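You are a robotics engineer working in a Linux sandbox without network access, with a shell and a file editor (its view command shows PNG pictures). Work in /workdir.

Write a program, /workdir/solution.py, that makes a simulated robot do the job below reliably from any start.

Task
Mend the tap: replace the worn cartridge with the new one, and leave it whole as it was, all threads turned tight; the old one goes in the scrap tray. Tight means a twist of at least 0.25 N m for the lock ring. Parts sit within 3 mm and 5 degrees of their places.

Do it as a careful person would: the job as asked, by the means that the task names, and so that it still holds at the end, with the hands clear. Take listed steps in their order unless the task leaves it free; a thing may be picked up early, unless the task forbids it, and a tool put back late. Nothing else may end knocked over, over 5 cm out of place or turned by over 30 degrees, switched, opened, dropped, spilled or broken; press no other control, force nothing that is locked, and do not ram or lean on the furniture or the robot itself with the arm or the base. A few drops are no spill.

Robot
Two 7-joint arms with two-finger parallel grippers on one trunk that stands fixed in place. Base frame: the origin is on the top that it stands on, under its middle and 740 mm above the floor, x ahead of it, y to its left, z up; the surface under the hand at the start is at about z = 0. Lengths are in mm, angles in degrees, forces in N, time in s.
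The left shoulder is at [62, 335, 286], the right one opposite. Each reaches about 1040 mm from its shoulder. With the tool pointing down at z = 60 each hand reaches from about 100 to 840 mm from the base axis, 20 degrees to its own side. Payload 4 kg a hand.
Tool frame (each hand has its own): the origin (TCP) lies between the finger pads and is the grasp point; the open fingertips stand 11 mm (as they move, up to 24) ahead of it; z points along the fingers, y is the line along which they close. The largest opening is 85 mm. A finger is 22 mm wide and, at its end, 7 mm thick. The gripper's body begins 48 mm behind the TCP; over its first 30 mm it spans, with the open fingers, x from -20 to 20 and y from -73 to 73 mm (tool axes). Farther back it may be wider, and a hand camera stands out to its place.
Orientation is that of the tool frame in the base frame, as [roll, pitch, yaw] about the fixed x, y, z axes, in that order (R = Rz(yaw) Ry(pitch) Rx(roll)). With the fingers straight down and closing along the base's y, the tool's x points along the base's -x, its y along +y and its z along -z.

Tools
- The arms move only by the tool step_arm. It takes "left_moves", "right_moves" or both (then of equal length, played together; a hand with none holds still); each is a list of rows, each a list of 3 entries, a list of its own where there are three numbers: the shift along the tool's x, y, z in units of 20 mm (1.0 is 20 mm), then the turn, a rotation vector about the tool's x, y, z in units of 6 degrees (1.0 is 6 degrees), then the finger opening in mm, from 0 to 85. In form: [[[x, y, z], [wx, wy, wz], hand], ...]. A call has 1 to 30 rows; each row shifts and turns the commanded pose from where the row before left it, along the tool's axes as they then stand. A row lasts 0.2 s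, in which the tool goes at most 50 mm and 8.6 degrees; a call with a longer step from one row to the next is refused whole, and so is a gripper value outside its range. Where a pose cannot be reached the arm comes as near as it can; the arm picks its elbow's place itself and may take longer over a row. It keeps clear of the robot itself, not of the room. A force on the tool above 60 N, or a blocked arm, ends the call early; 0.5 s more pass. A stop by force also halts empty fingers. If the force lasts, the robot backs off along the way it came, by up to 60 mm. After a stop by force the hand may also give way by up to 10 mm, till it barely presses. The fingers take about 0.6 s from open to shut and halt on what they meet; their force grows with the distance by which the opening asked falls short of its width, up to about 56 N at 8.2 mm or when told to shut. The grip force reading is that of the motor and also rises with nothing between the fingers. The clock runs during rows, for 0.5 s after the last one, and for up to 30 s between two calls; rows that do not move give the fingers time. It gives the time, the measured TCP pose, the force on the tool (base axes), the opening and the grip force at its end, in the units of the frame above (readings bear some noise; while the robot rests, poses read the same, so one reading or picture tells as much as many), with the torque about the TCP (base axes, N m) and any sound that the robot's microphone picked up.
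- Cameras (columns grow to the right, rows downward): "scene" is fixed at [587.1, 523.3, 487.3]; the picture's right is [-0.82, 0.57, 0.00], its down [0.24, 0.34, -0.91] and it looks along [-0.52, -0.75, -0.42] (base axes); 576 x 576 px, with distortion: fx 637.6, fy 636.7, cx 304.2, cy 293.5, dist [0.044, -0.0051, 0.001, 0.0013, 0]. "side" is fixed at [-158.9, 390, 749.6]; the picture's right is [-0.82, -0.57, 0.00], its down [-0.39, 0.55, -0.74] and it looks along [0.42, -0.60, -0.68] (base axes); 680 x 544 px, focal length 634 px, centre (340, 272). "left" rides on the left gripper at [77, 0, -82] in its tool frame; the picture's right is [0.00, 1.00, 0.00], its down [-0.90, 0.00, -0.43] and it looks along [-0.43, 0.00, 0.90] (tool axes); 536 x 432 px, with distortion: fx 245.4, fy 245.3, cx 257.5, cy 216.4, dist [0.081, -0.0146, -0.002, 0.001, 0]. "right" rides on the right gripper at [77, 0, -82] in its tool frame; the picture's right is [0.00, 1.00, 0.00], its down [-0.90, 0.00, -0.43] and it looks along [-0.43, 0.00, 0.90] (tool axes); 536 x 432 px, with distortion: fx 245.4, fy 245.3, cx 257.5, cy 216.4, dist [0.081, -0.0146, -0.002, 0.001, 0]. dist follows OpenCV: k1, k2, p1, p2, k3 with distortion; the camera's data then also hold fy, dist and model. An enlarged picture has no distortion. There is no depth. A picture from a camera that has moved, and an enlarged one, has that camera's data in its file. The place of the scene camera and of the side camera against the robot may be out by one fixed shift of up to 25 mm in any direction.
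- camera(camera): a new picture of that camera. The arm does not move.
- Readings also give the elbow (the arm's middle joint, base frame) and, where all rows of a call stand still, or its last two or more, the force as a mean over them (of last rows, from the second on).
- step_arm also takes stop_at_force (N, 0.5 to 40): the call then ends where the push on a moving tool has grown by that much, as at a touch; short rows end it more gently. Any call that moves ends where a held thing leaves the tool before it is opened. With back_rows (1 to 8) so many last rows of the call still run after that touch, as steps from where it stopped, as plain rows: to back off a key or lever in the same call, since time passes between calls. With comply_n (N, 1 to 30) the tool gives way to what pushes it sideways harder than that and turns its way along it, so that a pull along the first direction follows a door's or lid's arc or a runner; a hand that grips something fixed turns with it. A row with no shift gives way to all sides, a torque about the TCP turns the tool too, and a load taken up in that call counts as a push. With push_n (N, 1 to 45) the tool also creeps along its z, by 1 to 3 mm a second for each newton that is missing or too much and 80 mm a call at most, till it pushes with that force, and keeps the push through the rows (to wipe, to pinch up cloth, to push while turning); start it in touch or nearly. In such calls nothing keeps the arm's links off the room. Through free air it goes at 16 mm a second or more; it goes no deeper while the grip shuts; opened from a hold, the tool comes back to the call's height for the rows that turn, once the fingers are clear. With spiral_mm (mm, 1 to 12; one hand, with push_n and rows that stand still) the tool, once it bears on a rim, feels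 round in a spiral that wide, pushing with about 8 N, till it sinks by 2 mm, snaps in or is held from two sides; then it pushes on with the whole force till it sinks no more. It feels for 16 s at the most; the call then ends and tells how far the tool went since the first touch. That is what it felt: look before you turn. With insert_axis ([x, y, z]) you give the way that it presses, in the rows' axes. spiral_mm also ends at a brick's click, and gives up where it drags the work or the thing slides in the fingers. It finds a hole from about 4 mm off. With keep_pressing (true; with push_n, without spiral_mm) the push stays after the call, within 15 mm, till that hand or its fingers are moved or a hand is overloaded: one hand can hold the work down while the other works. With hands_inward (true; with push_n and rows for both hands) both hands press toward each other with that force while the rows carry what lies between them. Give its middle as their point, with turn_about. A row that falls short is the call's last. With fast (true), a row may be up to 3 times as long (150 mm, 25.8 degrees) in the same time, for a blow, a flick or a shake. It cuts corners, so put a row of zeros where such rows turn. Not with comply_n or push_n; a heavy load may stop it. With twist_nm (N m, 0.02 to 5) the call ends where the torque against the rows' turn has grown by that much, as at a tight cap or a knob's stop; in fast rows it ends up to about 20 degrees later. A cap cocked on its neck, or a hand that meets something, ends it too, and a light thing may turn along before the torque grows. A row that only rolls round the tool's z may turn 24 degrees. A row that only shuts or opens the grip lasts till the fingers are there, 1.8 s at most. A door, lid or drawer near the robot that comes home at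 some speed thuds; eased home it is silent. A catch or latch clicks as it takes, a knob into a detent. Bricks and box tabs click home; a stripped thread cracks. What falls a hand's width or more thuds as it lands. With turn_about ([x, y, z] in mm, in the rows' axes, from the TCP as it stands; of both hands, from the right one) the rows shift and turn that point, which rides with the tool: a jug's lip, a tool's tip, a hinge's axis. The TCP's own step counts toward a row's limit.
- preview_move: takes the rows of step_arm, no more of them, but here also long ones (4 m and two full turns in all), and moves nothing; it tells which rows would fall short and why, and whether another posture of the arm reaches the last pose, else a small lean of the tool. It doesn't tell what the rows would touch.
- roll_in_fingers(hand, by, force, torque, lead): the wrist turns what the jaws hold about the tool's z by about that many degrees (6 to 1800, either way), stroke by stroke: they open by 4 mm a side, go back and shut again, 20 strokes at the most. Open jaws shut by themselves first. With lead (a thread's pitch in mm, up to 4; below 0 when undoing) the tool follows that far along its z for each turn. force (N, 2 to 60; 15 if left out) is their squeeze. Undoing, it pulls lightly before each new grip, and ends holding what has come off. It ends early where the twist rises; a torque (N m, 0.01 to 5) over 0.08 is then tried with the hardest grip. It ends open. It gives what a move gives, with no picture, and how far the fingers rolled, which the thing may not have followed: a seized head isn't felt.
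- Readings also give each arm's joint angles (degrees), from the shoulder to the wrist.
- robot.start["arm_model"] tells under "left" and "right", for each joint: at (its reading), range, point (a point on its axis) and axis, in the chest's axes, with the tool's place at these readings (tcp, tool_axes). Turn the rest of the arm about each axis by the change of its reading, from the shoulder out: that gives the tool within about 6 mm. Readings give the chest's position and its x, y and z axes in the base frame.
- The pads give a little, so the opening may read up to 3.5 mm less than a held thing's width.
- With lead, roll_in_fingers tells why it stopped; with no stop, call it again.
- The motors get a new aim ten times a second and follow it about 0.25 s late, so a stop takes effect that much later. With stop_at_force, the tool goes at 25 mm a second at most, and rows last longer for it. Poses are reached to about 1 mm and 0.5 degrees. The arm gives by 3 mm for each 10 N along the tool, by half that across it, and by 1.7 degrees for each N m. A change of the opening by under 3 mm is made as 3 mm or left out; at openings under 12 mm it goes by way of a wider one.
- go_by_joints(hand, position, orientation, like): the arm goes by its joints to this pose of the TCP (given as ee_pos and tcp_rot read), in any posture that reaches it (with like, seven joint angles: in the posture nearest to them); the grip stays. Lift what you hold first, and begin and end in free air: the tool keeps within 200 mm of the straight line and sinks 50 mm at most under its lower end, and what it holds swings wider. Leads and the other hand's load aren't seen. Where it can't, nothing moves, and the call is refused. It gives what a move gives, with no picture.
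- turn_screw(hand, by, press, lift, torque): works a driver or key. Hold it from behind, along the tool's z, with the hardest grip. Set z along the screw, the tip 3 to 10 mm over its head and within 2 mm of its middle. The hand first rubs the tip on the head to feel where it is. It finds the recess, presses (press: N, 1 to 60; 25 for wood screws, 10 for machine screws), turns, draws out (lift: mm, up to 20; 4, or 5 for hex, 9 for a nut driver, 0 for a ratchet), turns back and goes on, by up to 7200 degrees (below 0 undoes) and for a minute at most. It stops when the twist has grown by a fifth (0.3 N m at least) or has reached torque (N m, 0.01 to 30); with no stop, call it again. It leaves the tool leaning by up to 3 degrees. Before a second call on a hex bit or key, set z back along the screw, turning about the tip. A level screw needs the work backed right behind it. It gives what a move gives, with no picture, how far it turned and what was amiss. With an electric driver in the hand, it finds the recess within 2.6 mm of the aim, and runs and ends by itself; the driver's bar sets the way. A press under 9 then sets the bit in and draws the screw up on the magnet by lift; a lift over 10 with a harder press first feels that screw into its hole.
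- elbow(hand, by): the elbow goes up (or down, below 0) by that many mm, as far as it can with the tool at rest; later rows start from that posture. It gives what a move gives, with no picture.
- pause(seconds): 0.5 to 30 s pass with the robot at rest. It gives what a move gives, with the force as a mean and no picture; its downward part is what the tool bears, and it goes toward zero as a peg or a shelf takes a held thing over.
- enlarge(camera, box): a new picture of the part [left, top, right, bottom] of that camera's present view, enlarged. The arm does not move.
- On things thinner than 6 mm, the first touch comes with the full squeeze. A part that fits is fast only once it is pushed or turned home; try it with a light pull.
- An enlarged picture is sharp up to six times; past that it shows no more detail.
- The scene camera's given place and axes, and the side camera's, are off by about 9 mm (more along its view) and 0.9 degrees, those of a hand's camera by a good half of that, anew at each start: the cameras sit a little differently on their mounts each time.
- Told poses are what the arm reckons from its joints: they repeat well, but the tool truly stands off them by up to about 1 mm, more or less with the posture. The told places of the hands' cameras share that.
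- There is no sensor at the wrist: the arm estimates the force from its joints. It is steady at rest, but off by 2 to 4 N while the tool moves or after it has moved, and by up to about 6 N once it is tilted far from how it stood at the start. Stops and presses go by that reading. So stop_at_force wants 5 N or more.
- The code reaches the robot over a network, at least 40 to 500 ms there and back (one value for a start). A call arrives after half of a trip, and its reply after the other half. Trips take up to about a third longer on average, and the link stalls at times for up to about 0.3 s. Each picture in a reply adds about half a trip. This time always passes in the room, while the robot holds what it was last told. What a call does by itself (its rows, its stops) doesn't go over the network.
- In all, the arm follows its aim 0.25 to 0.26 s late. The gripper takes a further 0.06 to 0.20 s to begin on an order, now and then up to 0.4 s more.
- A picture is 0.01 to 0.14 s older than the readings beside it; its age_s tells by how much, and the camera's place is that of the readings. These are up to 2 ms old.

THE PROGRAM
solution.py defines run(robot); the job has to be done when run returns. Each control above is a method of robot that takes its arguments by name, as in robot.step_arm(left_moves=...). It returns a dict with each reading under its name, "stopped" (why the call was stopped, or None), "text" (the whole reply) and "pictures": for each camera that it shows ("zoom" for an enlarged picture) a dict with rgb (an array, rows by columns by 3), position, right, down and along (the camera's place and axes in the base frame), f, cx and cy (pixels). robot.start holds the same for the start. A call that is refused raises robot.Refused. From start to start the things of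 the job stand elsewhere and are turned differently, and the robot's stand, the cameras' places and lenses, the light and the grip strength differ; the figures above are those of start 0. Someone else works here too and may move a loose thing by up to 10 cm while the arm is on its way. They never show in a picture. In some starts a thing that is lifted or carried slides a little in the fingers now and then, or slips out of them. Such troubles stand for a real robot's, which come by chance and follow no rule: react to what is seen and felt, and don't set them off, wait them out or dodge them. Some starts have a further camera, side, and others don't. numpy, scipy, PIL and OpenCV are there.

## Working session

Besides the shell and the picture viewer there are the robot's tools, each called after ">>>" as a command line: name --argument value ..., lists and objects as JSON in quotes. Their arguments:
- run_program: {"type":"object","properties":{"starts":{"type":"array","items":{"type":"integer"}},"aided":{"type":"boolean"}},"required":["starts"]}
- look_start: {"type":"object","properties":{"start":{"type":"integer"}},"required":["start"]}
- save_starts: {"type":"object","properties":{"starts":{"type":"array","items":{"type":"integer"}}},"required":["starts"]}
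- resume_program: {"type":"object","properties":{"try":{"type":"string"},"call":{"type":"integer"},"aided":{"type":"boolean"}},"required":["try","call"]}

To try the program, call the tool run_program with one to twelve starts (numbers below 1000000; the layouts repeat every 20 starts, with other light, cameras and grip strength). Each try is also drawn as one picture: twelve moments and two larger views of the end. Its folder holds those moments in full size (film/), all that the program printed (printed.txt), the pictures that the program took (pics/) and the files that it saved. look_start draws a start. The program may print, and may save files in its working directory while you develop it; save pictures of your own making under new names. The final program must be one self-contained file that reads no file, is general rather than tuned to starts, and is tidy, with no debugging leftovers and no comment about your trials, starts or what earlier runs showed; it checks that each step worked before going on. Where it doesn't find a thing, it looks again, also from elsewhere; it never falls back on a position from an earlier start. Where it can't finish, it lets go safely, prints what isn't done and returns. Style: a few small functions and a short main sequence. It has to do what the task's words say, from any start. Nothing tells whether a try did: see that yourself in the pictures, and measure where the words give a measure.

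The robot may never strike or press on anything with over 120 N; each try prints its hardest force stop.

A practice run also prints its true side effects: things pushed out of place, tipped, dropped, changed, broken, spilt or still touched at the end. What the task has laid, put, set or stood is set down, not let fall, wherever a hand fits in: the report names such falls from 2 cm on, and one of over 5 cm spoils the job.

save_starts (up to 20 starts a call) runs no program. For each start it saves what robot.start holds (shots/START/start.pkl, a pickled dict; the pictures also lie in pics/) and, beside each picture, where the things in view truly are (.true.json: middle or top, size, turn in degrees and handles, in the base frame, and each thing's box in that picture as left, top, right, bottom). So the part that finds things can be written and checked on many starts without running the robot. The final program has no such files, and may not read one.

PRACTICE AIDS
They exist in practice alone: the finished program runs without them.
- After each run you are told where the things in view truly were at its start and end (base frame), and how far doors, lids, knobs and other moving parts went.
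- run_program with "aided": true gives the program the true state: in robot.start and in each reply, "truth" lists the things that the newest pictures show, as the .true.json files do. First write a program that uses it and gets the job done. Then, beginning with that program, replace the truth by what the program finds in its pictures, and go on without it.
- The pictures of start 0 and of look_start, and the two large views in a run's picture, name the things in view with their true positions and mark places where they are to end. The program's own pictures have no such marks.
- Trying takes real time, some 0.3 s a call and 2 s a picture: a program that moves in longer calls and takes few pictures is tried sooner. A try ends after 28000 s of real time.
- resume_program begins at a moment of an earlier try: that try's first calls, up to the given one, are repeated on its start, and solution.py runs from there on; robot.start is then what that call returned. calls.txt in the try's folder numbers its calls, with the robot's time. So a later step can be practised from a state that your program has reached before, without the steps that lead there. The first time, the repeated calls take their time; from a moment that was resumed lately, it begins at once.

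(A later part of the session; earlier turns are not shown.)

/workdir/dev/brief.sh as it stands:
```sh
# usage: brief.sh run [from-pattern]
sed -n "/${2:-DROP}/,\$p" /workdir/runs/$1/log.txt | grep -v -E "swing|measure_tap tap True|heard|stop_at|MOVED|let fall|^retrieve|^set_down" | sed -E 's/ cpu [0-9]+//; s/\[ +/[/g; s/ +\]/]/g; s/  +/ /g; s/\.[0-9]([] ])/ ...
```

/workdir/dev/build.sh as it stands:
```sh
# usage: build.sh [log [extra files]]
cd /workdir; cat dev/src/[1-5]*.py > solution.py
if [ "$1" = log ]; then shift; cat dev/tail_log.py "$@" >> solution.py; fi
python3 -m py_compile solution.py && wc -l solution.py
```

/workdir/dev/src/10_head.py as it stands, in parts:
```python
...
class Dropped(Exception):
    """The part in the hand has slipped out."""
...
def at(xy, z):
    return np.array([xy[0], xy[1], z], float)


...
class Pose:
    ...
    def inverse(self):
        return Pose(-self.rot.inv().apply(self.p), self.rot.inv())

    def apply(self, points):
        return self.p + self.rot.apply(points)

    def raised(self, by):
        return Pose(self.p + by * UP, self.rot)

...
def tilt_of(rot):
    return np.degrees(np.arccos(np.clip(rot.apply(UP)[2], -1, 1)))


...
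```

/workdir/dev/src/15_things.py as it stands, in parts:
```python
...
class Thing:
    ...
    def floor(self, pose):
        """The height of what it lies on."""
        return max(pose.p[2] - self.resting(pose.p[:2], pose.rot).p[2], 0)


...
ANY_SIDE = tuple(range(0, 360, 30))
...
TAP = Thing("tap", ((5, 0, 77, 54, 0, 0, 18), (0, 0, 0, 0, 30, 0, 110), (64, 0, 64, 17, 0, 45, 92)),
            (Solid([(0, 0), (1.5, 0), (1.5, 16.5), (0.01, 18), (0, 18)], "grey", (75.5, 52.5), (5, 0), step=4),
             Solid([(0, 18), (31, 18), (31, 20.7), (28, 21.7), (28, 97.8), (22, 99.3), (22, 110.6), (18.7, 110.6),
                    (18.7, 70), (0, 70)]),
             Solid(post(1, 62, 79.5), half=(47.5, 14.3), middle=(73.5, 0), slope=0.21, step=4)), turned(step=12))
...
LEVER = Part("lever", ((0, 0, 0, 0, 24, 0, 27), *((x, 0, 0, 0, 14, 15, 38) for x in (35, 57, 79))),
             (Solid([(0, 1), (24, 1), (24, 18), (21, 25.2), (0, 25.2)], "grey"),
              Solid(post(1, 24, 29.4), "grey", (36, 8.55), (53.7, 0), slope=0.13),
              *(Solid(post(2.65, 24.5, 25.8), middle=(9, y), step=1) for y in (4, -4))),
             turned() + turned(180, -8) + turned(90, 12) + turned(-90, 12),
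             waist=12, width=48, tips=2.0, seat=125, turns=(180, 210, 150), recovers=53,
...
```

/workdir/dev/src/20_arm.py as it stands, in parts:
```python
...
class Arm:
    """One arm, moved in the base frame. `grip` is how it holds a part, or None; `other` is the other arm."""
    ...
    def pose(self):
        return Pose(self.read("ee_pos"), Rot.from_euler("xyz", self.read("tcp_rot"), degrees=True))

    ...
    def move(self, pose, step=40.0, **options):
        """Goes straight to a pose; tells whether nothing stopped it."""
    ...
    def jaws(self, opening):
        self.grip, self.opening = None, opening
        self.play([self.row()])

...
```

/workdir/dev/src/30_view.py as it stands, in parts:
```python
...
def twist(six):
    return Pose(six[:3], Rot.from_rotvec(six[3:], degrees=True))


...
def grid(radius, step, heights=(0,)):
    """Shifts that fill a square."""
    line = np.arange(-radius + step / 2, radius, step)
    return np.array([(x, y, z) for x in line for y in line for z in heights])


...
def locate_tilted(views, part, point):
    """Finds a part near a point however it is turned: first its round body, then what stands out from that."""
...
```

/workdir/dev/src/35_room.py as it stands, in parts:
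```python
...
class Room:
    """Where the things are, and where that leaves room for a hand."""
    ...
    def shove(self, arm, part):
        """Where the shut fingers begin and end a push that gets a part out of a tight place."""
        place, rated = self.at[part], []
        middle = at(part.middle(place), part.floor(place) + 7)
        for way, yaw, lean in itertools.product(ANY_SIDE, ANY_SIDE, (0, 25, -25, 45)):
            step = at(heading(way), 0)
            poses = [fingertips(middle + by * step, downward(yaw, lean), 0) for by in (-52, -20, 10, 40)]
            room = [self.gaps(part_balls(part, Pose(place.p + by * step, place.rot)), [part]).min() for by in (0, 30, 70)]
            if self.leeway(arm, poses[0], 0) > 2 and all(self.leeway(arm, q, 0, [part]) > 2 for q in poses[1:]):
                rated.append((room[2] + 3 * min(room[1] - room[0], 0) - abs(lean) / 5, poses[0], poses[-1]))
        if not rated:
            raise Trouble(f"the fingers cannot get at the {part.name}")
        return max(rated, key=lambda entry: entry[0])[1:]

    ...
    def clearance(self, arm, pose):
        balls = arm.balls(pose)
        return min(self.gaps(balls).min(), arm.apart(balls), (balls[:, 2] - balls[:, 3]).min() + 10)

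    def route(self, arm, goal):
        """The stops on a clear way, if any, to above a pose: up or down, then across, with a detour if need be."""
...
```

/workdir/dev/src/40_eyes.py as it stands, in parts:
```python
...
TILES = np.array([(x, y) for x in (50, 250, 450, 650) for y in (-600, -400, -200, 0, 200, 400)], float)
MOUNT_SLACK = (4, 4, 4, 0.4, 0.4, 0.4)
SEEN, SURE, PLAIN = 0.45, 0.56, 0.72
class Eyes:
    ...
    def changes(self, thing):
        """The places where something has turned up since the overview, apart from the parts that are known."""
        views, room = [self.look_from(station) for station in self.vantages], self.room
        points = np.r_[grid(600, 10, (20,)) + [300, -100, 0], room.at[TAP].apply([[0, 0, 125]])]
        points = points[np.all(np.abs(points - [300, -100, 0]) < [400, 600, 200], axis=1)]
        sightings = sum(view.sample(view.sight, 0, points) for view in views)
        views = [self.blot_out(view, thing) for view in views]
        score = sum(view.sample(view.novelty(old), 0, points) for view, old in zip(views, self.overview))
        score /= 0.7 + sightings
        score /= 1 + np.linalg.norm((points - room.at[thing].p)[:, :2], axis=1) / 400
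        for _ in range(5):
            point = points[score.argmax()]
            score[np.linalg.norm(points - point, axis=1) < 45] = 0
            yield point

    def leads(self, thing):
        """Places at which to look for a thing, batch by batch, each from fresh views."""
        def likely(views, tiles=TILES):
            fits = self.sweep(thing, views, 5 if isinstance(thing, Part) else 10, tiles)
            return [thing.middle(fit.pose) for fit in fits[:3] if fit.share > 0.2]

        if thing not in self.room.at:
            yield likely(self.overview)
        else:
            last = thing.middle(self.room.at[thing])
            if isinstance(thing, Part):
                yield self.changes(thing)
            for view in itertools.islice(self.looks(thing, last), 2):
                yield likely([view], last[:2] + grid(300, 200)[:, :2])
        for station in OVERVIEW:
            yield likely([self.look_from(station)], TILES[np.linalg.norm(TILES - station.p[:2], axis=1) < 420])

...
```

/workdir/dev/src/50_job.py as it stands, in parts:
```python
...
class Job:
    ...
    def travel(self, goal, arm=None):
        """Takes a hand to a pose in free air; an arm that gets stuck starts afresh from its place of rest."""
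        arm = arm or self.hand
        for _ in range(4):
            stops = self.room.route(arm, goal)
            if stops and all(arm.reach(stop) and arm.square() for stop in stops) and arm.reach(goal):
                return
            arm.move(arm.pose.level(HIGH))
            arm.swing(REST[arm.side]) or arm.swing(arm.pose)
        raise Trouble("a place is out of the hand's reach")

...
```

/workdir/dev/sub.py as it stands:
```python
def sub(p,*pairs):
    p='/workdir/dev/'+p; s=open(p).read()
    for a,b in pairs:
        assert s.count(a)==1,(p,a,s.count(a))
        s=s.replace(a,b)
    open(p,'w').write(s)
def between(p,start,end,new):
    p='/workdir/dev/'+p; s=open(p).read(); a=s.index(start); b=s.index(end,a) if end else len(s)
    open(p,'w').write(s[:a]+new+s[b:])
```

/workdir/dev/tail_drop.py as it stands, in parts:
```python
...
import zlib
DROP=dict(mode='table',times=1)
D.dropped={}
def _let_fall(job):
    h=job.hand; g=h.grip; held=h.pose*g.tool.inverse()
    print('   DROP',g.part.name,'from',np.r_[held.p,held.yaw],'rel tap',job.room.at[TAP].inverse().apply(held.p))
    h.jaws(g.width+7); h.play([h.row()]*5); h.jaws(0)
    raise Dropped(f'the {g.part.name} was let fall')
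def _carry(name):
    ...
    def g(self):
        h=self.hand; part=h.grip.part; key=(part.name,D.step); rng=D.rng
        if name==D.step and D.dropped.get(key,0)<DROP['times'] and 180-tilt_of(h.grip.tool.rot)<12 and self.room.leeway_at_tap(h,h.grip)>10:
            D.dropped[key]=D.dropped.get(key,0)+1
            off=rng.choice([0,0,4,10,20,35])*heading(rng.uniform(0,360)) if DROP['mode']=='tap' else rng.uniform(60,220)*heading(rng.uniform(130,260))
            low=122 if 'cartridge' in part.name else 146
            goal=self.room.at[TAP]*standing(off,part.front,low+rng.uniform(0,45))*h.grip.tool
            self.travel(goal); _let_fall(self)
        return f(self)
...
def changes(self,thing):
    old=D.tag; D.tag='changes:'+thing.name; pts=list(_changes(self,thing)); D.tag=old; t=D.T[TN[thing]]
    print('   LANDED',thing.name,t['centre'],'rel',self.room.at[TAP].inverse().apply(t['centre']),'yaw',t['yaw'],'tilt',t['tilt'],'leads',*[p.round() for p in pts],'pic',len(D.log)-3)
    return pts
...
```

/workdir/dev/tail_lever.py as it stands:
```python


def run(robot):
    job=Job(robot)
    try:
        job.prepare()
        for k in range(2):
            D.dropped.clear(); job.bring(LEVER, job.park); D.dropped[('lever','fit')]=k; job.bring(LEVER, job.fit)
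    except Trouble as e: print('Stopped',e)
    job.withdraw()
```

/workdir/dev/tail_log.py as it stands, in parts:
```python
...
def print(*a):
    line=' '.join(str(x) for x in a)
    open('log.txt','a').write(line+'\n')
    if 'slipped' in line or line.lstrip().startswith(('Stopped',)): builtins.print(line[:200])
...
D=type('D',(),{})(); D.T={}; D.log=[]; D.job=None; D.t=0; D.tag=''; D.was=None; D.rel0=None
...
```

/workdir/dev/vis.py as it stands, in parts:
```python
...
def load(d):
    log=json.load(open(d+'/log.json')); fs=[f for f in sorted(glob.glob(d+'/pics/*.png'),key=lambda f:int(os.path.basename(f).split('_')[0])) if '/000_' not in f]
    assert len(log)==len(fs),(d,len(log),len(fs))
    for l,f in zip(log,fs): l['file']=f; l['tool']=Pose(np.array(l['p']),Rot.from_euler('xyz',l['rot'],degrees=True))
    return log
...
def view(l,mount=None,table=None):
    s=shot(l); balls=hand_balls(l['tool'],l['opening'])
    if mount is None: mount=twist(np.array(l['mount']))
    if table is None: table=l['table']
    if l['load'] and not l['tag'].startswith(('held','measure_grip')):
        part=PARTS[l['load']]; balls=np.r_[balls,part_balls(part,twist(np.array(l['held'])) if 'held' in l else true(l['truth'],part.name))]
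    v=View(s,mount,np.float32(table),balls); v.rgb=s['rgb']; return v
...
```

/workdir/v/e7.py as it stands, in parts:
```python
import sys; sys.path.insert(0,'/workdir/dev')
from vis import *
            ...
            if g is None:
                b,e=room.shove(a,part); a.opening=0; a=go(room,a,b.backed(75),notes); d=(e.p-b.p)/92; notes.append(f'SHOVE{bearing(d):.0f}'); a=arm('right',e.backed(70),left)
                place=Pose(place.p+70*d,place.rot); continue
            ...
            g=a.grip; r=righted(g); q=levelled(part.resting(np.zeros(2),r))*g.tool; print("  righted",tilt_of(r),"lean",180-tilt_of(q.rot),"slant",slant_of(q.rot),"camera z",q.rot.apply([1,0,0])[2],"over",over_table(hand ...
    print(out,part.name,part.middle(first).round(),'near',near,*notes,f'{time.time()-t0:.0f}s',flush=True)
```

```bash
cd /workdir; export OMP_NUM_THREADS=1 OPENBLAS_NUM_THREADS=1; cat > /tmp/ed.py <<'E'
import sys; sys.path.insert(0,'/workdir/dev')
from sub import *
sub('src/35_room.py',('for way, yaw, lean in itertools.product(ANY_SIDE, ANY_SIDE, (0, 25, -25, 45))','for way, run_up, yaw, lean in itertools.product(ANY_SIDE, (48, 70), ANY_SIDE, (0, 25, -25, 45))'),('(-52, -20, 10, 40)','(-run_up, -20, 10, 40)'))
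E
python3 /tmp/ed.py; A=$(grep -n "cannot get" v/a.txt | cut -d: -f1); B=$(grep -n "cannot get" v/b.txt | cut -d: -f1); sed -i 's/d=(e.p-b.p)\/92/d=(e.p-b.p)\/np.linalg.norm(e.p-b.p)/; s/\*notes,f/*notes,room.at[TAP].p.round(),f/' v/e7.py; (NEAR=10 python3 v/e7.py 7 70 $A > v/c.txt &) ; NEAR=10 python3 v/e7.py 8 70 $B; sleep 10; cat v/c.txt
```

```text
FAIL the fingers cannot get at the new cartridge new cartridge [286.  66.  20.] near (3, 'tap') [290. -51.   0.] 4s
ok worn cartridge [269. 184.  20.] near (8, 'scrap tray') SHOVE90 [t90 w36 l1 lw11] [t90 w36 l34 lw42] [t0 w10 l0 lw65] [287. -54.   0.] 13s
FAIL the fingers cannot get at the new cartridge new cartridge [110.  31.  20.] near (4, 'tap') [190. -54.   0.] 4s
FAIL the fingers cannot get at the dome dome [110. -48.  28.] near (4, 'tap') [190. -54.   0.] 4s
FAIL the fingers cannot get at the worn cartridge worn cartridge [151. 193.  20.] near (6, 'scrap tray') [189. -52.   0.] 4s
ok lever [ 147. -237.   12.] near (3, 'tap') SHOVE150 [t0 w48 l30 lw9] [t0 w48 l0 lw110] [ 236. -152.    0.] 4s
ok dome [ 166. -238.   28.] near (9, 'tap') SHOVE150 [t90 w56 l34 lw14] [t0 w56 l0 lw61] [ 236. -152.    0.] 4s
FAIL the fingers cannot get at the worn cartridge worn cartridge [209. 144.  20.] near (7, 'scrap tray') SHOVE30 [ 238. -102.    0.] 8s
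FAIL the fingers cannot get at the lever lever [308. 108.  16.] near (3, 'tap') [290.  -0.   0.] 5s
```

```bash
cd /workdir; bash dev/build.sh log dev/tail_drop.py dev/tail_lever.py
```

```text
1642 solution.py
```

>>> run_program --starts '[5,8,18,12]' --aided true

```text
start 5: the program ran to its end; ended at 255 s after 99 calls; force stops 0; side effects: none; picture: runs/030_start5/film.png
truly, at the start (base frame, mm): new cartridge middle [250.0, -394.0, 36.0], turned -110.0 degrees; dome cover middle [240.0, -150.0, 110.0], turned -90.0 degrees; tap lever middle [240.0, -116.0, 144.0], turned -90.0 degrees; faucet scrap top [220.0, 95.0, 4.0], turned -90.0 degrees; leaflet middle [521.0, -97.0, 133.0], turned -96.0 degrees; small enamel tin middle [650.0, -670.0, 36.0], turned -77.0 degrees; tap body middle [240.0, -122.0, 55.0], turned -90.0 degrees
truly, at the end (base frame, mm): new cartridge middle [250.0, -394.0, 36.0], turned -110.0 degrees; dome cover middle [240.0, -150.0, 110.0], turned -90.0 degrees; tap lever middle [340.0, -426.0, 18.0], turned -90.0 degrees; worn cartridge middle [241.0, -150.0, 105.0], turned -90.0 degrees; faucet scrap top [220.0, 95.0, 4.0], turned -90.0 degrees; tap body middle [240.0, -122.0, 55.0], turned -90.0 degrees
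Stopped a place is out of the hand's reach

start 8: the program ran to its end; ended at 1176 s after 632 calls; force stops 0; side effects: faucet lever was dropped, not set down; picture: runs/030_start8/film.png
truly, at the start (base frame, mm): new cartridge middle [256.0, -310.0, 36.0], turned -26.0 degrees; dome cover middle [240.0, -150.0, 110.0], turned -90.0 degrees; tap lever middle [240.0, -116.0, 144.0], turned -90.0 degrees; faucet scrap top [220.0, 95.0, 4.0], turned -90.0 degrees; leaflet middle [451.0, -51.0, 133.0], turned -90.0 degrees; tap body middle [240.0, -122.0, 55.0], turned -90.0 degrees
truly, at the end (base frame, mm): new cartridge middle [246.0, -312.0, 36.0], turned -26.0 degrees; dome cover middle [238.0, -152.0, 110.0], turned -90.0 degrees; tap lever middle [238.0, -118.0, 144.0], turned -89.0 degrees; worn cartridge middle [239.0, -152.0, 105.0], turned -90.0 degrees; faucet scrap top [220.0, 95.0, 4.0], turned -90.0 degrees; tap body middle [238.0, -124.0, 55.0], turned -90.0 degrees; leaflet middle [461.0, -49.0, 133.0], turned -88.0 degrees; scrap tray middle [220.0, 95.0, 15.0], turned -90.0 degrees

start 18: the program ran to its end; ended at 1439 s after 704 calls; force stops 0; side effects: faucet lever was dropped, not set down; picture: runs/030_start18/film.png
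truly, at the start (base frame, mm): new cartridge middle [234.0, -319.0, 36.0], turned 14.0 degrees; dome cover middle [190.0, -50.0, 110.0], turned -90.0 degrees; tap lever middle [190.0, -16.0, 144.0], turned -90.0 degrees; faucet scrap top [170.0, 195.0, 4.0], turned -90.0 degrees; leaflet middle [480.0, -25.0, 133.0], turned -83.0 degrees; small enamel tin middle [600.0, -570.0, 36.0], turned -77.0 degrees
truly, at the end (base frame, mm): new cartridge middle [306.0, -375.0, 17.0], turned -171.0 degrees; lock ring middle [190.0, -53.0, 107.0], turned -90.0 degrees; dome cover middle [190.0, -53.0, 110.0], turned -90.0 degrees; tap lever middle [189.0, -19.0, 144.0], turned -89.0 degrees; worn cartridge middle [191.0, -53.0, 105.0], turned -90.0 degrees; faucet scrap top [170.0, 195.0, 4.0], turned -90.0 degrees; tap body middle [190.0, -25.0, 55.0], turned -90.0 degrees; leaflet middle [481.0, -25.0, 133.0], turned -83.0 degrees; scrap tray middle [170.0, 195.0, 15.0], turned -90.0 degrees

start 12: the program ran to its end; ended at 748 s after 389 calls; force stops 0; side effects: none; picture: runs/030_start12/film.png
truly, at the start (base frame, mm): new cartridge middle [75.0, -94.0, 36.0], turned 113.0 degrees; dome cover middle [190.0, -100.0, 110.0], turned -90.0 degrees; tap lever middle [190.0, -66.0, 144.0], turned -90.0 degrees; faucet scrap top [170.0, 145.0, 4.0], turned -90.0 degrees; leaflet middle [439.0, -207.0, 133.0], turned -77.0 degrees; small enamel tin middle [600.0, -620.0, 36.0], turned -77.0 degrees
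truly, at the end (base frame, mm): new cartridge middle [75.0, -94.0, 36.0], turned 113.0 degrees; dome cover middle [190.0, -100.0, 110.0], turned -90.0 degrees; tap lever middle [242.0, -506.0, 18.0], turned -90.0 degrees; worn cartridge middle [191.0, -100.0, 105.0], turned -90.0 degrees; faucet scrap top [170.0, 145.0, 4.0], turned -90.0 degrees
Stopped a place is out of the hand's reach
```

```bash
cd /workdir; tail -12 runs/030_start5/log.txt | cut -c1-260; echo; tail -12 runs/030_start12/log.txt | cut -c1-260; for s in 8 18; do echo == $s; bash dev/brief.sh 030_start$s | grep -E "DROP|LANDED|grasp|shove|!!|slipped" | sed -E 's/leads.*//; s/rel (tap )?\[[^]]*\]//' | cut -c1-115 | uniq| head -40; done; grep MOVED runs/030_start18/log.txt | grep "new cart"; grep MOVED runs/030_start8/log.txt | grep -v "tap lever"
```

```text
   heard pop 213.1
   swing 225.4 [-9.0, 15.0, 1.0, 71.0, -0.0, 93.0, 10.0]
   swing 228.6 [-9.0, 15.0, 1.0, 72.0, -0.0, 93.0, 10.0]
   swing 231.9 [-9.0, 15.0, 1.0, 71.0, -0.0, 93.0, 10.0]
   swing 235.2 [-9.0, 15.0, 1.0, 72.0, -0.0, 93.0, 10.0]
Stopped a place is out of the hand's reach
withdraw 235.2 call 88
park 238.2 call 89
   grip lever 0.8 [ 340.9 -461.    44.5   92.     1.3] err [ 0.7 -1.5  3.5 -0. ] slid [-0.4 -0.4  0.4] cpu 0 pic 17
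set_down 244.5 call 92 [ 340.  -460.     0.    89.9] 
    248.1 {'stop_at_force': 6.0} [ 339.8 -461.2   23. ] -92 [ 0.8 -1.1  1.5] 0.08
   measure lever True 0.85 [ 340.2 -460.7    0.    89.9    0. ] err [ 0.2 -1.1  0.  -0.1] cpu 0 pic 18

   measure lever True 0.83 [ 256.8 -547.3    0.   122.8    0. ] err [-1.5 -0.1  0.  -0.2] cpu 0 pic 58
   swing 717.8 [-10.0, 16.0, -0.0, 71.0, 0.0, 93.0, 10.0]
   swing 721.0 [-10.0, 15.0, -0.0, 71.0, 0.0, 93.0, 10.0]
   swing 724.3 [-10.0, 16.0, -0.0, 71.0, 0.0, 93.0, 10.0]
   swing 727.7 [-10.0, 15.0, -0.0, 71.0, 0.0, 93.0, 10.0]
Stopped a place is out of the hand's reach
withdraw 727.7 call 378
park 730.7 call 379
   grip lever 0.84 [ 241.3 -538.1   44.4   89.2    0.6] err [-1.1 -0.5 -0.6  0.2] slid [-0.6  1.   0.6] cpu 0 pic 59
set_down 737.6 call 382 [ 240.  -540.     0.    89.7] 
    741.1 {'stop_at_force': 6.0} [ 241.4 -540.7   23.4] -90 [-0.5  1.1  2.3] -0.29
   measure lever True 0.82 [ 240.1 -540.4    0.    88.6    0. ] err [-1.9 -0.8  0.  -1.4] cpu 0 pic 60
== 8
 DROP lever from [237 -325 155 90] 
 LANDED lever [164.0, -345.0, 18]  yaw -73 tilt 0 
 grasp lever width 48 turn -150 lean 30 world lean 30 direct True leeway 21 righted 0
 grasp lever width 48 turn 180 lean 0 world lean 0 direct True leeway 110 righted 0
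 DROP lever from [345 -255 157 90] 
 LANDED lever [370.0, -391.0, 12]  yaw 101 tilt 174 
 grasp lever width 48 turn 120 lean 133 world lean 45 direct False leeway 39 righted 89
 LANDED lever [394.0, -483.0, 19]  yaw 102 tilt 90 
 grasp lever width 25 turn 147 lean 90 world lean 25 direct False leeway 55 righted 50
 LANDED lever [377.0, -414.0, 18]  yaw -26 tilt 0 
 grasp lever width 48 turn 180 lean 0 world lean 0 direct True leeway 102 righted 0
 LANDED lever [336.0, -347.0, 18]  yaw -36 tilt 0 
 grasp lever width 48 turn 180 lean 0 world lean 0 direct True leeway 43 righted 0
 DROP lever from [372 -224 189 90] 
 LANDED lever [282.0, -310.0, 12]  yaw 63 tilt 174 
 grasp lever width 48 turn 0 lean 175 world lean 1 direct False leeway 18 righted 171
 grasp lever width 48 turn 120 lean 133 world lean 43 direct False leeway 88 righted 89
 LANDED lever [394.0, -479.0, 19]  yaw 107 tilt 90 
 grasp lever width 25 turn 147 lean 90 world lean 25 direct False leeway 58 righted 50
 LANDED lever [367.0, -427.0, 18]  yaw -24 tilt 0 
 grasp lever width 48 turn 180 lean 0 world lean 0 direct True leeway 110 righted 0
== 18
 DROP lever from [227 -178 174 89] 
 LANDED lever [234.0, -355.0, 12]  yaw 77 tilt 174 
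 grasp lever width 48 turn 90 lean 140 world lean 44 direct False leeway 14 righted 90
 grasp lever width 25 turn -28 lean 90 world lean 28 direct False leeway 26 righted 50
 LANDED lever [289.0, -199.0, 18]  yaw 56 tilt 0 
 grasp lever width 48 turn 180 lean 0 world lean 0 direct True leeway 25 righted 0
 DROP lever from [244 -203 189 89] 
 LANDED lever [164.0, -339.0, 12]  yaw 106 tilt 174 
 grasp lever width 48 turn 90 lean 147 world lean 30 direct False leeway 10 righted 89
 LANDED lever [286.0, -198.0, 19]  yaw -12 tilt 90 
 grasp lever width 25 turn -35 lean 90 world lean 26 direct False leeway 36 righted 50
 LANDED lever [284.0, -203.0, 18]  yaw 37 tilt 0 
 grasp lever width 48 turn 180 lean 0 world lean 0 direct True leeway 35 righted 0
 !! 1136 [190 -53 150] ['the right tool went since the first touch: [0.6, -0.3, 0]', 'stopped in row 3 (right hand)
 DROP lever from [245 -100 157 89] 
 LANDED lever [325.0, -97.0, 18]  yaw 75 tilt 0 
 grasp lever width 48 turn 150 lean 0 world lean 0 direct False leeway 15 righted 0
 grasp lever width 48 turn 180 lean 0 world lean 0 direct True leeway 42 righted 0
   MOVED 396.2 new cartridge [234.0, -319.0, 36.0] 14.0 -> [252.0, -369.0, 24.0] 13.0 82 hand [ 227.5 -178.7  197.4]
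   MOVED 398.1 new cartridge [252.0, -369.0, 24.0] 13.0 -> [306.0, -375.0, 17.0] -171.0 90 hand [ 227.5 -178.7  197.3]
   MOVED 218.1 new cartridge [256.0, -310.0, 36.0] -26.0 -> [264.0, -310.0, 38.0] -28.0 12 hand [ 237.5 -325.3  178.9]
   MOVED 219.8 new cartridge [264.0, -310.0, 38.0] -28.0 -> [248.0, -313.0, 36.0] -27.0 0 hand [ 237.5 -325.3  178.8]
   MOVED 320.7 leaflet [451.0, -51.0, 133.0] -90.0 -> [456.0, -49.0, 133.0] -89.0 0 hand [ 346.3 -256.   181.6]
   MOVED 768.4 leaflet [456.0, -49.0, 133.0] -89.0 -> [461.0, -49.0, 133.0] -88.0 0 hand [ 372.3 -224.6  212.1]
```

```bash
cd /workdir; cat > /tmp/ed.py <<'E'
import sys; sys.path.insert(0,'/workdir/dev')
from sub import *
sub('tail_drop.py',("DROP=dict(mode='table',times=1)","DROP=dict(mode='mix',times=1,parts=('dome','lock ring','worn cartridge','new cartridge','lever'))"),
("if name==D.step and","if name==D.step and part.name in DROP['parts'] and"),
("if DROP['mode']=='tap' else","if DROP['mode']=='tap' or DROP['mode']=='mix' and rng.random()<0.5 else"),
("            self.travel(goal); _let_fall(self)","            if self.room.route(h,goal) and self.room.clearance(h,goal)>-8: self.travel(goal); _let_fall(self)"))
E
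python3 /tmp/ed.py; cat > dev/tail_shove.py <<'E'


_g2=Room.grasp; D.shoved=set()
def grasp(s,arm,part,place):
    if part not in D.shoved and part.floor(place)<30:
        D.shoved.add(part); return None
    return _g2(s,arm,part,place)
Room.grasp=grasp
E
bash dev/build.sh log dev/tail_drop.py dev/tail_shove.py
```

```text
1640 solution.py
```

>>> run_program --starts '[0,3,9,15]' --aided true

```text
start 0: the program ran to its end; ended at 2304 s after 1208 calls; force stops 0; side effects: faucet worn was dropped, not set down; faucet ring was dropped, not set down; faucet cartridge was dropped, not set down; picture: runs/031_start0/film.png
truly, at the start (base frame, mm): new cartridge middle [117.0, -151.0, 36.0], turned 156.0 degrees; dome cover middle [240.0, -100.0, 110.0], turned -90.0 degrees; tap lever middle [240.0, -66.0, 144.0], turned -90.0 degrees; faucet scrap top [220.0, 145.0, 4.0], turned -90.0 degrees; leaflet middle [512.0, -49.0, 133.0], turned -84.0 degrees; tap body middle [240.0, -72.0, 55.0], turned -90.0 degrees; scrap tray middle [220.0, 145.0, 15.0], turned -90.0 degrees
truly, at the end (base frame, mm): new cartridge middle [242.0, -100.0, 105.0], turned -90.0 degrees; lock ring middle [240.0, -100.0, 107.0], turned -147.0 degrees; dome cover middle [240.0, -100.0, 110.0], turned 97.0 degrees; tap lever middle [241.0, -67.0, 144.0], turned -91.0 degrees; worn cartridge middle [223.0, 145.0, 40.0], turned -90.0 degrees; faucet scrap top [220.0, 145.0, 4.0], turned -90.0 degrees; tap body middle [240.0, -72.0, 55.0], turned -90.0 degrees; leaflet middle [515.0, -48.0, 133.0], turned -83.0 degrees; scrap tray middle [220.0, 145.0, 15.0], turned -90.0 degrees

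start 3: the program ran to its end; ended at 1179 s after 468 calls; force stops 0; side effects: none; picture: runs/031_start3/film.png
truly, at the start (base frame, mm): new cartridge middle [172.0, 71.0, 36.0], turned 109.0 degrees; dome cover middle [290.0, 50.0, 110.0], turned -90.0 degrees; tap lever middle [290.0, 84.0, 144.0], turned -90.0 degrees; faucet scrap top [270.0, 295.0, 4.0], turned -90.0 degrees; leaflet middle [522.0, 46.0, 133.0], turned -106.0 degrees; tap body middle [290.0, 78.0, 55.0], turned -90.0 degrees; scrap tray middle [270.0, 295.0, 15.0], turned -90.0 degrees
truly, at the end (base frame, mm): new cartridge middle [172.0, 71.0, 36.0], turned 109.0 degrees; dome cover middle [290.0, 49.0, 110.0], turned -90.0 degrees; tap lever middle [290.0, 83.0, 145.0], turned -90.0 degrees; faucet scrap top [270.0, 295.0, 4.0], turned -90.0 degrees; leaflet middle [522.0, 46.0, 133.0], turned -106.0 degrees; tap body middle [290.0, 77.0, 55.0], turned -90.0 degrees; scrap tray middle [270.0, 295.0, 15.0], turned -90.0 degrees
Stopped: the lever cannot be found. Not done: park the lever, park the dome, park the lock ring, scrap the worn cartridge, fit the new cartridge, fit the lock ring, fit the dome, fit the lever

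start 9: the program ran to its end; ended at 2133 s after 1177 calls; force stops 0; side effects: faucet ring was dropped, not set down; faucet worn was dropped, not set down; faucet lever was dropped, not set down; picture: runs/031_start9/film.png
truly, at the start (base frame, mm): new cartridge middle [209.0, -233.0, 36.0], turned 121.0 degrees; dome cover middle [290.0, -50.0, 110.0], turned -90.0 degrees; tap lever middle [290.0, -16.0, 144.0], turned -90.0 degrees; faucet scrap top [270.0, 195.0, 4.0], turned -90.0 degrees; leaflet middle [531.0, 50.0, 133.0], turned -93.0 degrees; tap body middle [290.0, -22.0, 55.0], turned -90.0 degrees; scrap tray middle [270.0, 195.0, 15.0], turned -90.0 degrees
truly, at the end (base frame, mm): new cartridge middle [291.0, -51.0, 105.0], turned -91.0 degrees; dome cover middle [289.0, -51.0, 110.0], turned 136.0 degrees; tap lever middle [289.0, -17.0, 144.0], turned -89.0 degrees; worn cartridge middle [269.0, 197.0, 40.0], turned 1.0 degrees; faucet scrap top [270.0, 195.0, 4.0], turned -90.0 degrees; tap body middle [289.0, -23.0, 55.0], turned -90.0 degrees; leaflet middle [532.0, 50.0, 133.0], turned -93.0 degrees; scrap tray middle [270.0, 195.0, 15.0], turned -90.0 degrees

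start 15: the program ran to its end; ended at 1125 s after 422 calls; force stops 0; side effects: none; picture: runs/031_start15/film.png
truly, at the start (base frame, mm): new cartridge middle [273.0, -88.0, 36.0], turned -11.0 degrees; dome cover middle [240.0, 50.0, 110.0], turned -90.0 degrees; tap lever middle [240.0, 84.0, 144.0], turned -90.0 degrees; faucet scrap top [220.0, 295.0, 4.0], turned -90.0 degrees; leaflet middle [418.0, -26.0, 133.0], turned -91.0 degrees; scrap tray middle [220.0, 295.0, 15.0], turned -90.0 degrees; tap body middle [240.0, 78.0, 55.0], turned -90.0 degrees
truly, at the end (base frame, mm): new cartridge middle [273.0, -88.0, 36.0], turned -11.0 degrees; dome cover middle [240.0, 50.0, 110.0], turned -90.0 degrees; tap lever middle [238.0, 135.0, 94.0], turned -91.0 degrees; worn cartridge middle [241.0, 50.0, 105.0], turned -90.0 degrees; faucet scrap top [220.0, 295.0, 4.0], turned -90.0 degrees; leaflet middle [418.0, -26.0, 133.0], turned -91.0 degrees
Stopped: the lever cannot be found. Not done: park the lever, park the dome, park the lock ring, scrap the worn cartridge, fit the new cartridge, fit the lock ring, fit the dome, fit the lever
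```

```bash
cd /workdir; for s in 3 15; do echo == $s; bash dev/brief.sh 031_start$s DROP 200 | head -12; done; for s in 0 9; do echo == $s; bash dev/brief.sh 031_start$s | grep -E "DROP|LANDED|grasp|shove|!!|slipped" | sed -E 's/leads.*//' | cut -c1-105 | uniq| head -50; done
```

```text
== 3
 DROP lever from [289 51 184 89] rel tap [1 -0 184]
 LANDED lever [290.0, 83.0, 145] rel [32 -0 145] yaw -90 tilt 0 leads [105 355 20] [105 405 20] [105 455 20] [235 305 20] [345 195 20] pic 19
 inspect lever at [105 355 20] 0.35 -12 [123 346 32 74 90] err [-166 297 -95 -15] pic 22
 inspect lever at [105 405 20] 0 0 [105 405 0 0 0] err [-185 355 -127 -90] pic 24
 inspect lever at [105 455 20] 0 0 [105 455 0 0 0] err [-185 405 -127 -90] pic 24
 inspect lever at [235 305 20] 0.38 -5 [246 346 38 89 113] err [-43 296 -88 -0] pic 24
 inspect lever at [345 195 20] 0.37 -17 [317 167 11 -92 105] err [27 117 -115 177] pic 27
 sweep lever [395 -71]/90:0.59 [59 296]/90:0.64 [327 -6]/90:0.53 pic 31
 inspect lever at [395 -70 28] 0.43 22 [424 -45 16 -102 75] err [134 -94 -110 167] pic 31
 inspect lever at [59 295 28] 0.23 -50 [33 288 25 110 83] err [-256 238 -101 20] pic 34
 inspect lever at [327 -5 28] 0.42 14 [317 0 11 86 94] err [27 -48 -115 -3] pic 37
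 sweep lever [333 56]/90:0.62 [466 25]/90:0.61 [311 161]/90:0.55 pic 41
== 15
 DROP lever from [241 50 164 90] rel tap [-0 -0 164]
 LANDED lever [238.0, 135.0, 94] rel [84 2 94] yaw -91 tilt 7 leads [240 51 125] [185 395 20] [195 445 20] [235 195 20] [205 495 20] pic 17
 inspect lever at [240 51 125] 0.44 23 [242 54 124 79 166] TRUE [238.0, 135.0, 94] -91 tilt 7 pic 20
 inspect lever at [185 395 20] 0.38 -6 [198 363 28 -87 89] TRUE [238.0, 135.0, 94] -91 tilt 7 pic 23
 inspect lever at [195 445 20] 0 0 [195 445 0 0 0] TRUE [238.0, 135.0, 94] -91 tilt 7 pic 25
 inspect lever at [235 195 20] 0.35 -25 [221 155 39 -95 108] TRUE [238.0, 135.0, 94] -91 tilt 7 pic 25
 inspect lever at [205 495 20] 0 0 [205 495 0 0 0] TRUE [238.0, 135.0, 94] -91 tilt 7 pic 28
 sweep lever [335 -138]/90:0.62 [338 170]/90:0.60 [348 -136]/90:0.57 pic 29
 inspect lever at [335 -138 28] 0.42 11 [373 -169 46 85 60] TRUE [238.0, 135.0, 94] -91 tilt 7 pic 29
 inspect lever at [338 170 28] 0.45 17 [338 132 53 -151 106] TRUE [238.0, 135.0, 94] -91 tilt 7 pic 32
 inspect lever at [348 -136 28] 0.44 23 [336 -170 52 95 104] TRUE [238.0, 135.0, 94] -91 tilt 7 pic 35
 sweep lever [525 56]/90:0.66 [267 105]/0:0.54 [434 193]/90:0.55 pic 39
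== 0
 DROP lever from [244 -101 152 90] rel tap [-0 -4 152]
 LANDED lever [325.0, 26.0, 12] rel [126 -84 12] yaw 97 tilt 174 
shove 264 call 113 lever
 LANDED lever [368.0, -40.0, 12] rel [60 -127 12] yaw 94 tilt 174 
 grasp lever width 48 turn 60 lean 147 world lean 31 direct False leeway 15 righted 96
 !! 380 [368 -308 347] ['right hand out of reach, approached as far as the arm can: row 8 (row 8: joint 6
 !! 381 [368 -308 348] ['right hand out of reach, approached as far as the arm can: row 1 (row 1: joint 6
 LANDED lever [301.0, -261.0, 19] rel [-160 -60 19] yaw 37 tilt 90 
 DROP dome from [222 -200 158 89] rel tap [-100 18 158]
 LANDED dome [227.0, -211.0, 12] rel [-110 14 12] yaw -90 tilt 0 
shove 507 call 245 dome
 LANDED dome [158.0, -243.0, 12] rel [-142 83 12] yaw -95 tilt 0 
 grasp dome width 56 turn 0 lean 30 world lean 30 direct True leeway 10 righted 0
 DROP lock ring from [286 -242 148 90] rel tap [-141 -44 148]
 LANDED lock ring [286.0, -242.0, 155] rel [-141 -44 155] yaw -95 tilt 0 
shove 771 call 380 lock ring
 LANDED lock ring [146.0, -205.0, 8] rel [-104 95 8] yaw -130 tilt 180 
 grasp lock ring width 50 turn -165 lean 147 world lean 33 direct False leeway 12 righted 89
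 DROP worn cartridge from [165 -276 137 0] rel tap [-175 77 137]
 LANDED worn cartridge [165.0, -274.0, 36] rel [-172 77 36] yaw -88 tilt 0 
shove 967 call 499 worn cartridge
 LANDED worn cartridge [131.0, -213.0, 36] rel [-111 111 36] yaw -93 tilt 0 
 grasp worn cartridge width 10 turn 90 lean 20 world lean 20 direct True leeway 30 righted 0
shove 1059 call 550 new cartridge
 LANDED new cartridge [106.0, -214.0, 36] rel [-112 136 36] yaw 142 tilt 0 
 grasp new cartridge width 10 turn 0 lean 20 world lean 20 direct True leeway 26 righted 0
 !! 1337 [247 -99 189] ['the right tool went since the first touch: [-2.9, 0.5, -0]']
 !! 1364 [249 -97 187] ['the right tool went since the first touch: [-0.9, 1.9, -0]']
 LANDED new cartridge [299.0, -500.0, 36] rel [-398 -63 36] yaw 94 tilt 0 
 grasp new cartridge width 10 turn 0 lean 0 world lean 0 direct True leeway 65 righted 0
 DROP new cartridge from [262 -256 164 -1] rel tap [-155 -23 164]
 LANDED new cartridge [264.0, -221.0, 36] rel [-119 -24 36] yaw 5 tilt 0 
 grasp new cartridge width 10 turn 0 lean 0 world lean 0 direct True leeway 30 righted 0
 grasp lock ring width 50 turn 180 lean 63 world lean 27 direct False leeway 20 righted 1
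 LANDED lock ring [460.0, -443.0, 8] rel [-343 -217 8] yaw 56 tilt 0 
 grasp lock ring width 50 turn 0 lean 0 world lean 0 direct True leeway 43 righted 0
 DROP lock ring from [416 -180 187 90] rel tap [-80 -174 187]
 LANDED lock ring [400.0, -183.0, 8] rel [-82 -158 8] yaw -124 tilt 0 
 grasp lock ring width 50 turn 180 lean 0 world lean 0 direct True leeway 12 righted 0
 grasp dome width 56 turn 0 lean 0 world lean 0 direct True leeway 75 righted 0
 DROP dome from [199 -201 179 90] rel tap [-101 41 179]
 LANDED dome [200.0, -203.0, 12] rel [-102 41 12] yaw 5 tilt 0 
 grasp dome width 56 turn -105 lean 14 world lean 14 direct False leeway 13 righted 0
 LANDED dome [339.0, -400.0, 12] rel [-300 -96 12] yaw 156 tilt 0 
 grasp dome width 56 turn 60 lean 0 world lean 0 direct True leeway 68 righted 0
 grasp lever width 25 turn -154 lean 90 world lean 17 direct False leeway 24 righted 50
 LANDED lever [311.0, -271.0, 19] rel [-170 -69 19] yaw 48 tilt 90 
 grasp lever width 25 turn -147 lean 90 world lean 24 direct False leeway 18 righted 50
 LANDED lever [321.0, -382.0, 18] rel [-281 -78 18] yaw -80 tilt 0 
 grasp lever width 48 turn 180 lean 0 world lean 0 direct True leeway 110 righted 0
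== 9
 DROP lever from [222 -243 174 89] rel tap [-193 64 174]
 LANDED lever [428.0, -214.0, 12] rel [-162 -141 12] yaw -94 tilt 174 
shove 350 call 174 lever
 LANDED lever [380.0, -276.0, 12] rel [-224 -94 12] yaw -108 tilt 174 
 grasp lever width 48 turn 135 lean 126 world lean 63 direct False leeway 60 righted 85
 LANDED lever [325.0, -269.0, 19] rel [-218 -39 19] yaw -47 tilt 90 
 DROP dome from [296 -56 190 89] rel tap [-6 -8 190]
 LANDED dome [299.0, -59.0, 126] rel [-8 -11 126] yaw -96 tilt 41 
 grasp dome width 56 turn -165 lean 21 world lean 20 direct False leeway 15 righted 1
 DROP lock ring from [336 -146 164 89] rel tap [-95 -49 164]
 LANDED lock ring [338.0, -174.0, 8] rel [-122 -51 8] yaw -91 tilt 0 
shove 785 call 403 lock ring
 LANDED lock ring [406.0, -206.0, 8] rel [-154 -119 8] yaw -85 tilt 0 
 grasp lock ring width 50 turn 90 lean 0 world lean 0 direct True leeway 28 righted 0
 DROP worn cartridge from [317 -31 129 -0] rel tap [19 -29 129]
 LANDED worn cartridge [387.0, 44.0, 19] rel [95 -98 19] yaw 108 tilt 90 
shove 952 call 507 worn cartridge
 LANDED worn cartridge [359.0, 111.0, 16] rel [162 -70 16] yaw -64 tilt 90 
 grasp worn cartridge width 70 turn -133 lean 90 world lean 37 direct False leeway 12 righted 90
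 LANDED worn cartridge [492.0, -434.0, 17] rel [-381 -206 17] yaw -132 tilt 90 
 grasp worn cartridge width 36 turn -45 lean 56 world lean 34 direct False leeway 52 righted 0
 LANDED worn cartridge [482.0, -440.0, 36] rel [-388 -196 36] yaw -120 tilt 0 
 grasp worn cartridge width 10 turn 0 lean 0 world lean 0 direct True leeway 75 righted 0
shove 1298 call 703 new cartridge
 LANDED new cartridge [158.0, -189.0, 36] rel [-139 128 36] yaw 106 tilt 0 
 grasp new cartridge width 10 turn 0 lean 20 world lean 20 direct True leeway 72 righted 0
 grasp lock ring width 50 turn 0 lean 0 world lean 0 direct True leeway 28 righted 0
 DROP lock ring from [263 -165 187 89] rel tap [-114 24 187]
 LANDED lock ring [264.0, -165.0, 8] rel [-114 23 8] yaw -1 tilt 0 
 grasp lock ring width 50 turn -90 lean 0 world lean 0 direct True leeway 30 righted 0
shove 1625 call 876 dome
 LANDED dome [529.0, -365.0, 12] rel [-313 -243 12] yaw 50 tilt 0 
 grasp dome width 56 turn 0 lean 0 world lean 0 direct True leeway 100 righted 0
 DROP dome from [386 -84 152 89] rel tap [-33 -98 152]
 LANDED dome [395.0, -36.0, 12] rel [15 -107 12] yaw 47 tilt 0 
 grasp dome width 56 turn 0 lean 10 world lean 10 direct True leeway 9 righted 0
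 grasp lever width 25 turn -147 lean 90 world lean 24 direct False leeway 118 righted 50
 LANDED lever [325.0, -291.0, 18] rel [-241 -35 18] yaw -68 tilt 0 
 grasp lever width 48 turn 180 lean 0 world lean 0 direct True leeway 110 righted 0
 DROP lever from [259 -129 190 90] rel tap [-79 29 190]
 LANDED lever [165.0, -230.0, 18] rel [-179 124 18] yaw -15 tilt 0 
 grasp lever width 48 turn 180 lean 20 world lean 20 direct True leeway 65 righted 0
 !! 2112 [289 -55 152] ['the right tool went since the first touch: [0.3, -0.4, 0]', 'stopped in row 3 (r
```

```bash
cd /workdir; cat > /tmp/ed.py <<'E'
import sys; sys.path.insert(0,'/workdir/dev')
from sub import *
sub('src/40_eyes.py',
('''        points = np.r_[grid(600, 10, (20,)) + [300, -100, 0], room.at[TAP].apply([[0, 0, 125]])]
        points = points[np.all(np.abs(points - [300, -100, 0]) < [400, 600, 200], axis=1)]
''','''        points = grid(600, 10) * [0.67, 1, 1] + [300, -100, 20]
'''),
('yield self.changes(thing)','yield [*self.changes(thing), *self.room.at[TAP].apply(PERCHES)]'),
('MOUNT_SLACK =','PERCHES = ((0, 0, 125), (55, 0, 100), (100, 0, 112))\nMOUNT_SLACK ='),
('for _ in range(5):\n            point','for _ in range(4):\n            point'))
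E
python3 /tmp/ed.py; cat > dev/tail_seat.py <<'E'


DROP['times']=0; D.done=set(); D.lowering=None
def _fall(job):
    h=job.hand; g=h.grip; held=h.pose*g.tool.inverse(); print('   DROP',g.part.name,'from',np.r_[held.p,held.yaw])
    h.jaws(g.width+7); h.move(h.pose.raised(45),15); h.jaws(0); raise Dropped(f'the {g.part.name} was let fall')
def _after(name):
    f=getattr(Job,name)
    def g(self,*a):
        r=f(self,*a); part=self.hand.grip.part
        if r and (part,'off') not in D.done:
            D.done.add((part,'off')); self.hand.move(self.hand.pose.raised(D.rng.uniform(0,14)),10); _fall(self)
        return r
    setattr(Job,name,g)
_after('pull'); _after('unscrew')
_lower=Job.lower_into_tap; _touch=Arm.touch
def lower(self,part):
    D.lowering=part
    try: return _lower(self,part)
    finally: D.lowering=None
def touch(self,*a):
    if D.lowering and (D.lowering,'on') not in D.done: D.done.add((D.lowering,'on')); _fall(D.job)
    return _touch(self,*a)
Job.lower_into_tap=lower; Arm.touch=touch
E
bash dev/build.sh log dev/tail_drop.py dev/tail_seat.py; export OMP_NUM_THREADS=1; cat > v/e6.py <<'E'
import sys; sys.path.insert(0,'/workdir/dev')
from vis import *
for run in ('031_start3','031_start15'):
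    log=load('/workdir/runs/'+run); l=log[20]; tap=twist(np.array(l['at']['tap'])); print(tap.p,l['truth']['tap lever'])
    if run.endswith('15'):
        f=locate_tilted([view(log[i]) for i in (20,21,22)],LEVER,tap.apply([55,0,100])); print(f.share,f.pose.p,tilt_of(f.pose.rot))
E
python3 v/e6.py
```

```text
1656 solution.py
[289.15  50.4    0.  ] {'name': 'tap lever', 'centre': [290.0, 83.0, 145.0], 'size': [115.0, 48.0, 37.0], 'yaw': -90.0, 'tilt': 0, 'foot_top_z': [127.0, 164.0]}
[240.43  50.98   0.  ] {'name': 'tap lever', 'centre': [238.0, 135.0, 94.0], 'size': [115.0, 48.0, 37.0], 'yaw': -91.0, 'tilt': 7, 'foot_top_z': [69.0, 119.0]}
0.7219512195121951 [237.55 106.14  71.46] 8.923284788585887
```

>>> run_program --starts '[3,16]' --aided true

```text
start 3: the program ran to its end; ended at 2849 s after 1301 calls; force stops 0; side effects: none; picture: runs/032_start3/film.png
truly, at the start (base frame, mm): new cartridge middle [172.0, 71.0, 36.0], turned 109.0 degrees; dome cover middle [290.0, 50.0, 110.0], turned -90.0 degrees; tap lever middle [290.0, 84.0, 144.0], turned -90.0 degrees; faucet scrap top [270.0, 295.0, 4.0], turned -90.0 degrees; leaflet middle [522.0, 46.0, 133.0], turned -106.0 degrees; tap body middle [290.0, 78.0, 55.0], turned -90.0 degrees; scrap tray middle [270.0, 295.0, 15.0], turned -90.0 degrees
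truly, at the end (base frame, mm): new cartridge middle [291.0, 51.0, 106.0], turned -90.0 degrees; lock ring middle [290.0, 50.0, 107.0], turned 88.0 degrees; dome cover middle [290.0, 50.0, 110.0], turned 122.0 degrees; tap lever middle [289.0, 84.0, 144.0], turned -88.0 degrees; worn cartridge middle [270.0, 297.0, 40.0], turned -1.0 degrees; faucet scrap top [270.0, 295.0, 4.0], turned -90.0 degrees; tap body middle [290.0, 78.0, 55.0], turned -90.0 degrees; leaflet middle [522.0, 46.0, 133.0], turned -106.0 degrees; scrap tray middle [270.0, 295.0, 15.0], turned -90.0 degrees

start 16: the program ran to its end; ended at 2871 s after 1282 calls; force stops 0; side effects: none; picture: runs/032_start16/film.png
truly, at the start (base frame, mm): new cartridge middle [123.0, -245.0, 36.0], turned -121.0 degrees; dome cover middle [240.0, 0.0, 110.0], turned -90.0 degrees; tap lever middle [240.0, 34.0, 144.0], turned -90.0 degrees; faucet scrap top [220.0, 245.0, 4.0], turned -90.0 degrees; leaflet middle [521.0, 75.0, 133.0], turned -93.0 degrees; tap body middle [240.0, 28.0, 55.0], turned -90.0 degrees; scrap tray middle [220.0, 245.0, 15.0], turned -90.0 degrees
truly, at the end (base frame, mm): new cartridge middle [241.0, 0.0, 105.0], turned -91.0 degrees; lock ring middle [240.0, 0.0, 107.0], turned -158.0 degrees; dome cover middle [240.0, 0.0, 110.0], turned 179.0 degrees; tap lever middle [241.0, 34.0, 144.0], turned -91.0 degrees; worn cartridge middle [219.0, 245.0, 40.0], turned 0.0 degrees; faucet scrap top [220.0, 245.0, 4.0], turned -90.0 degrees; tap body middle [240.0, 28.0, 55.0], turned -90.0 degrees; leaflet middle [521.0, 75.0, 133.0], turned -93.0 degrees; scrap tray middle [220.0, 245.0, 15.0], turned -90.0 degrees
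```

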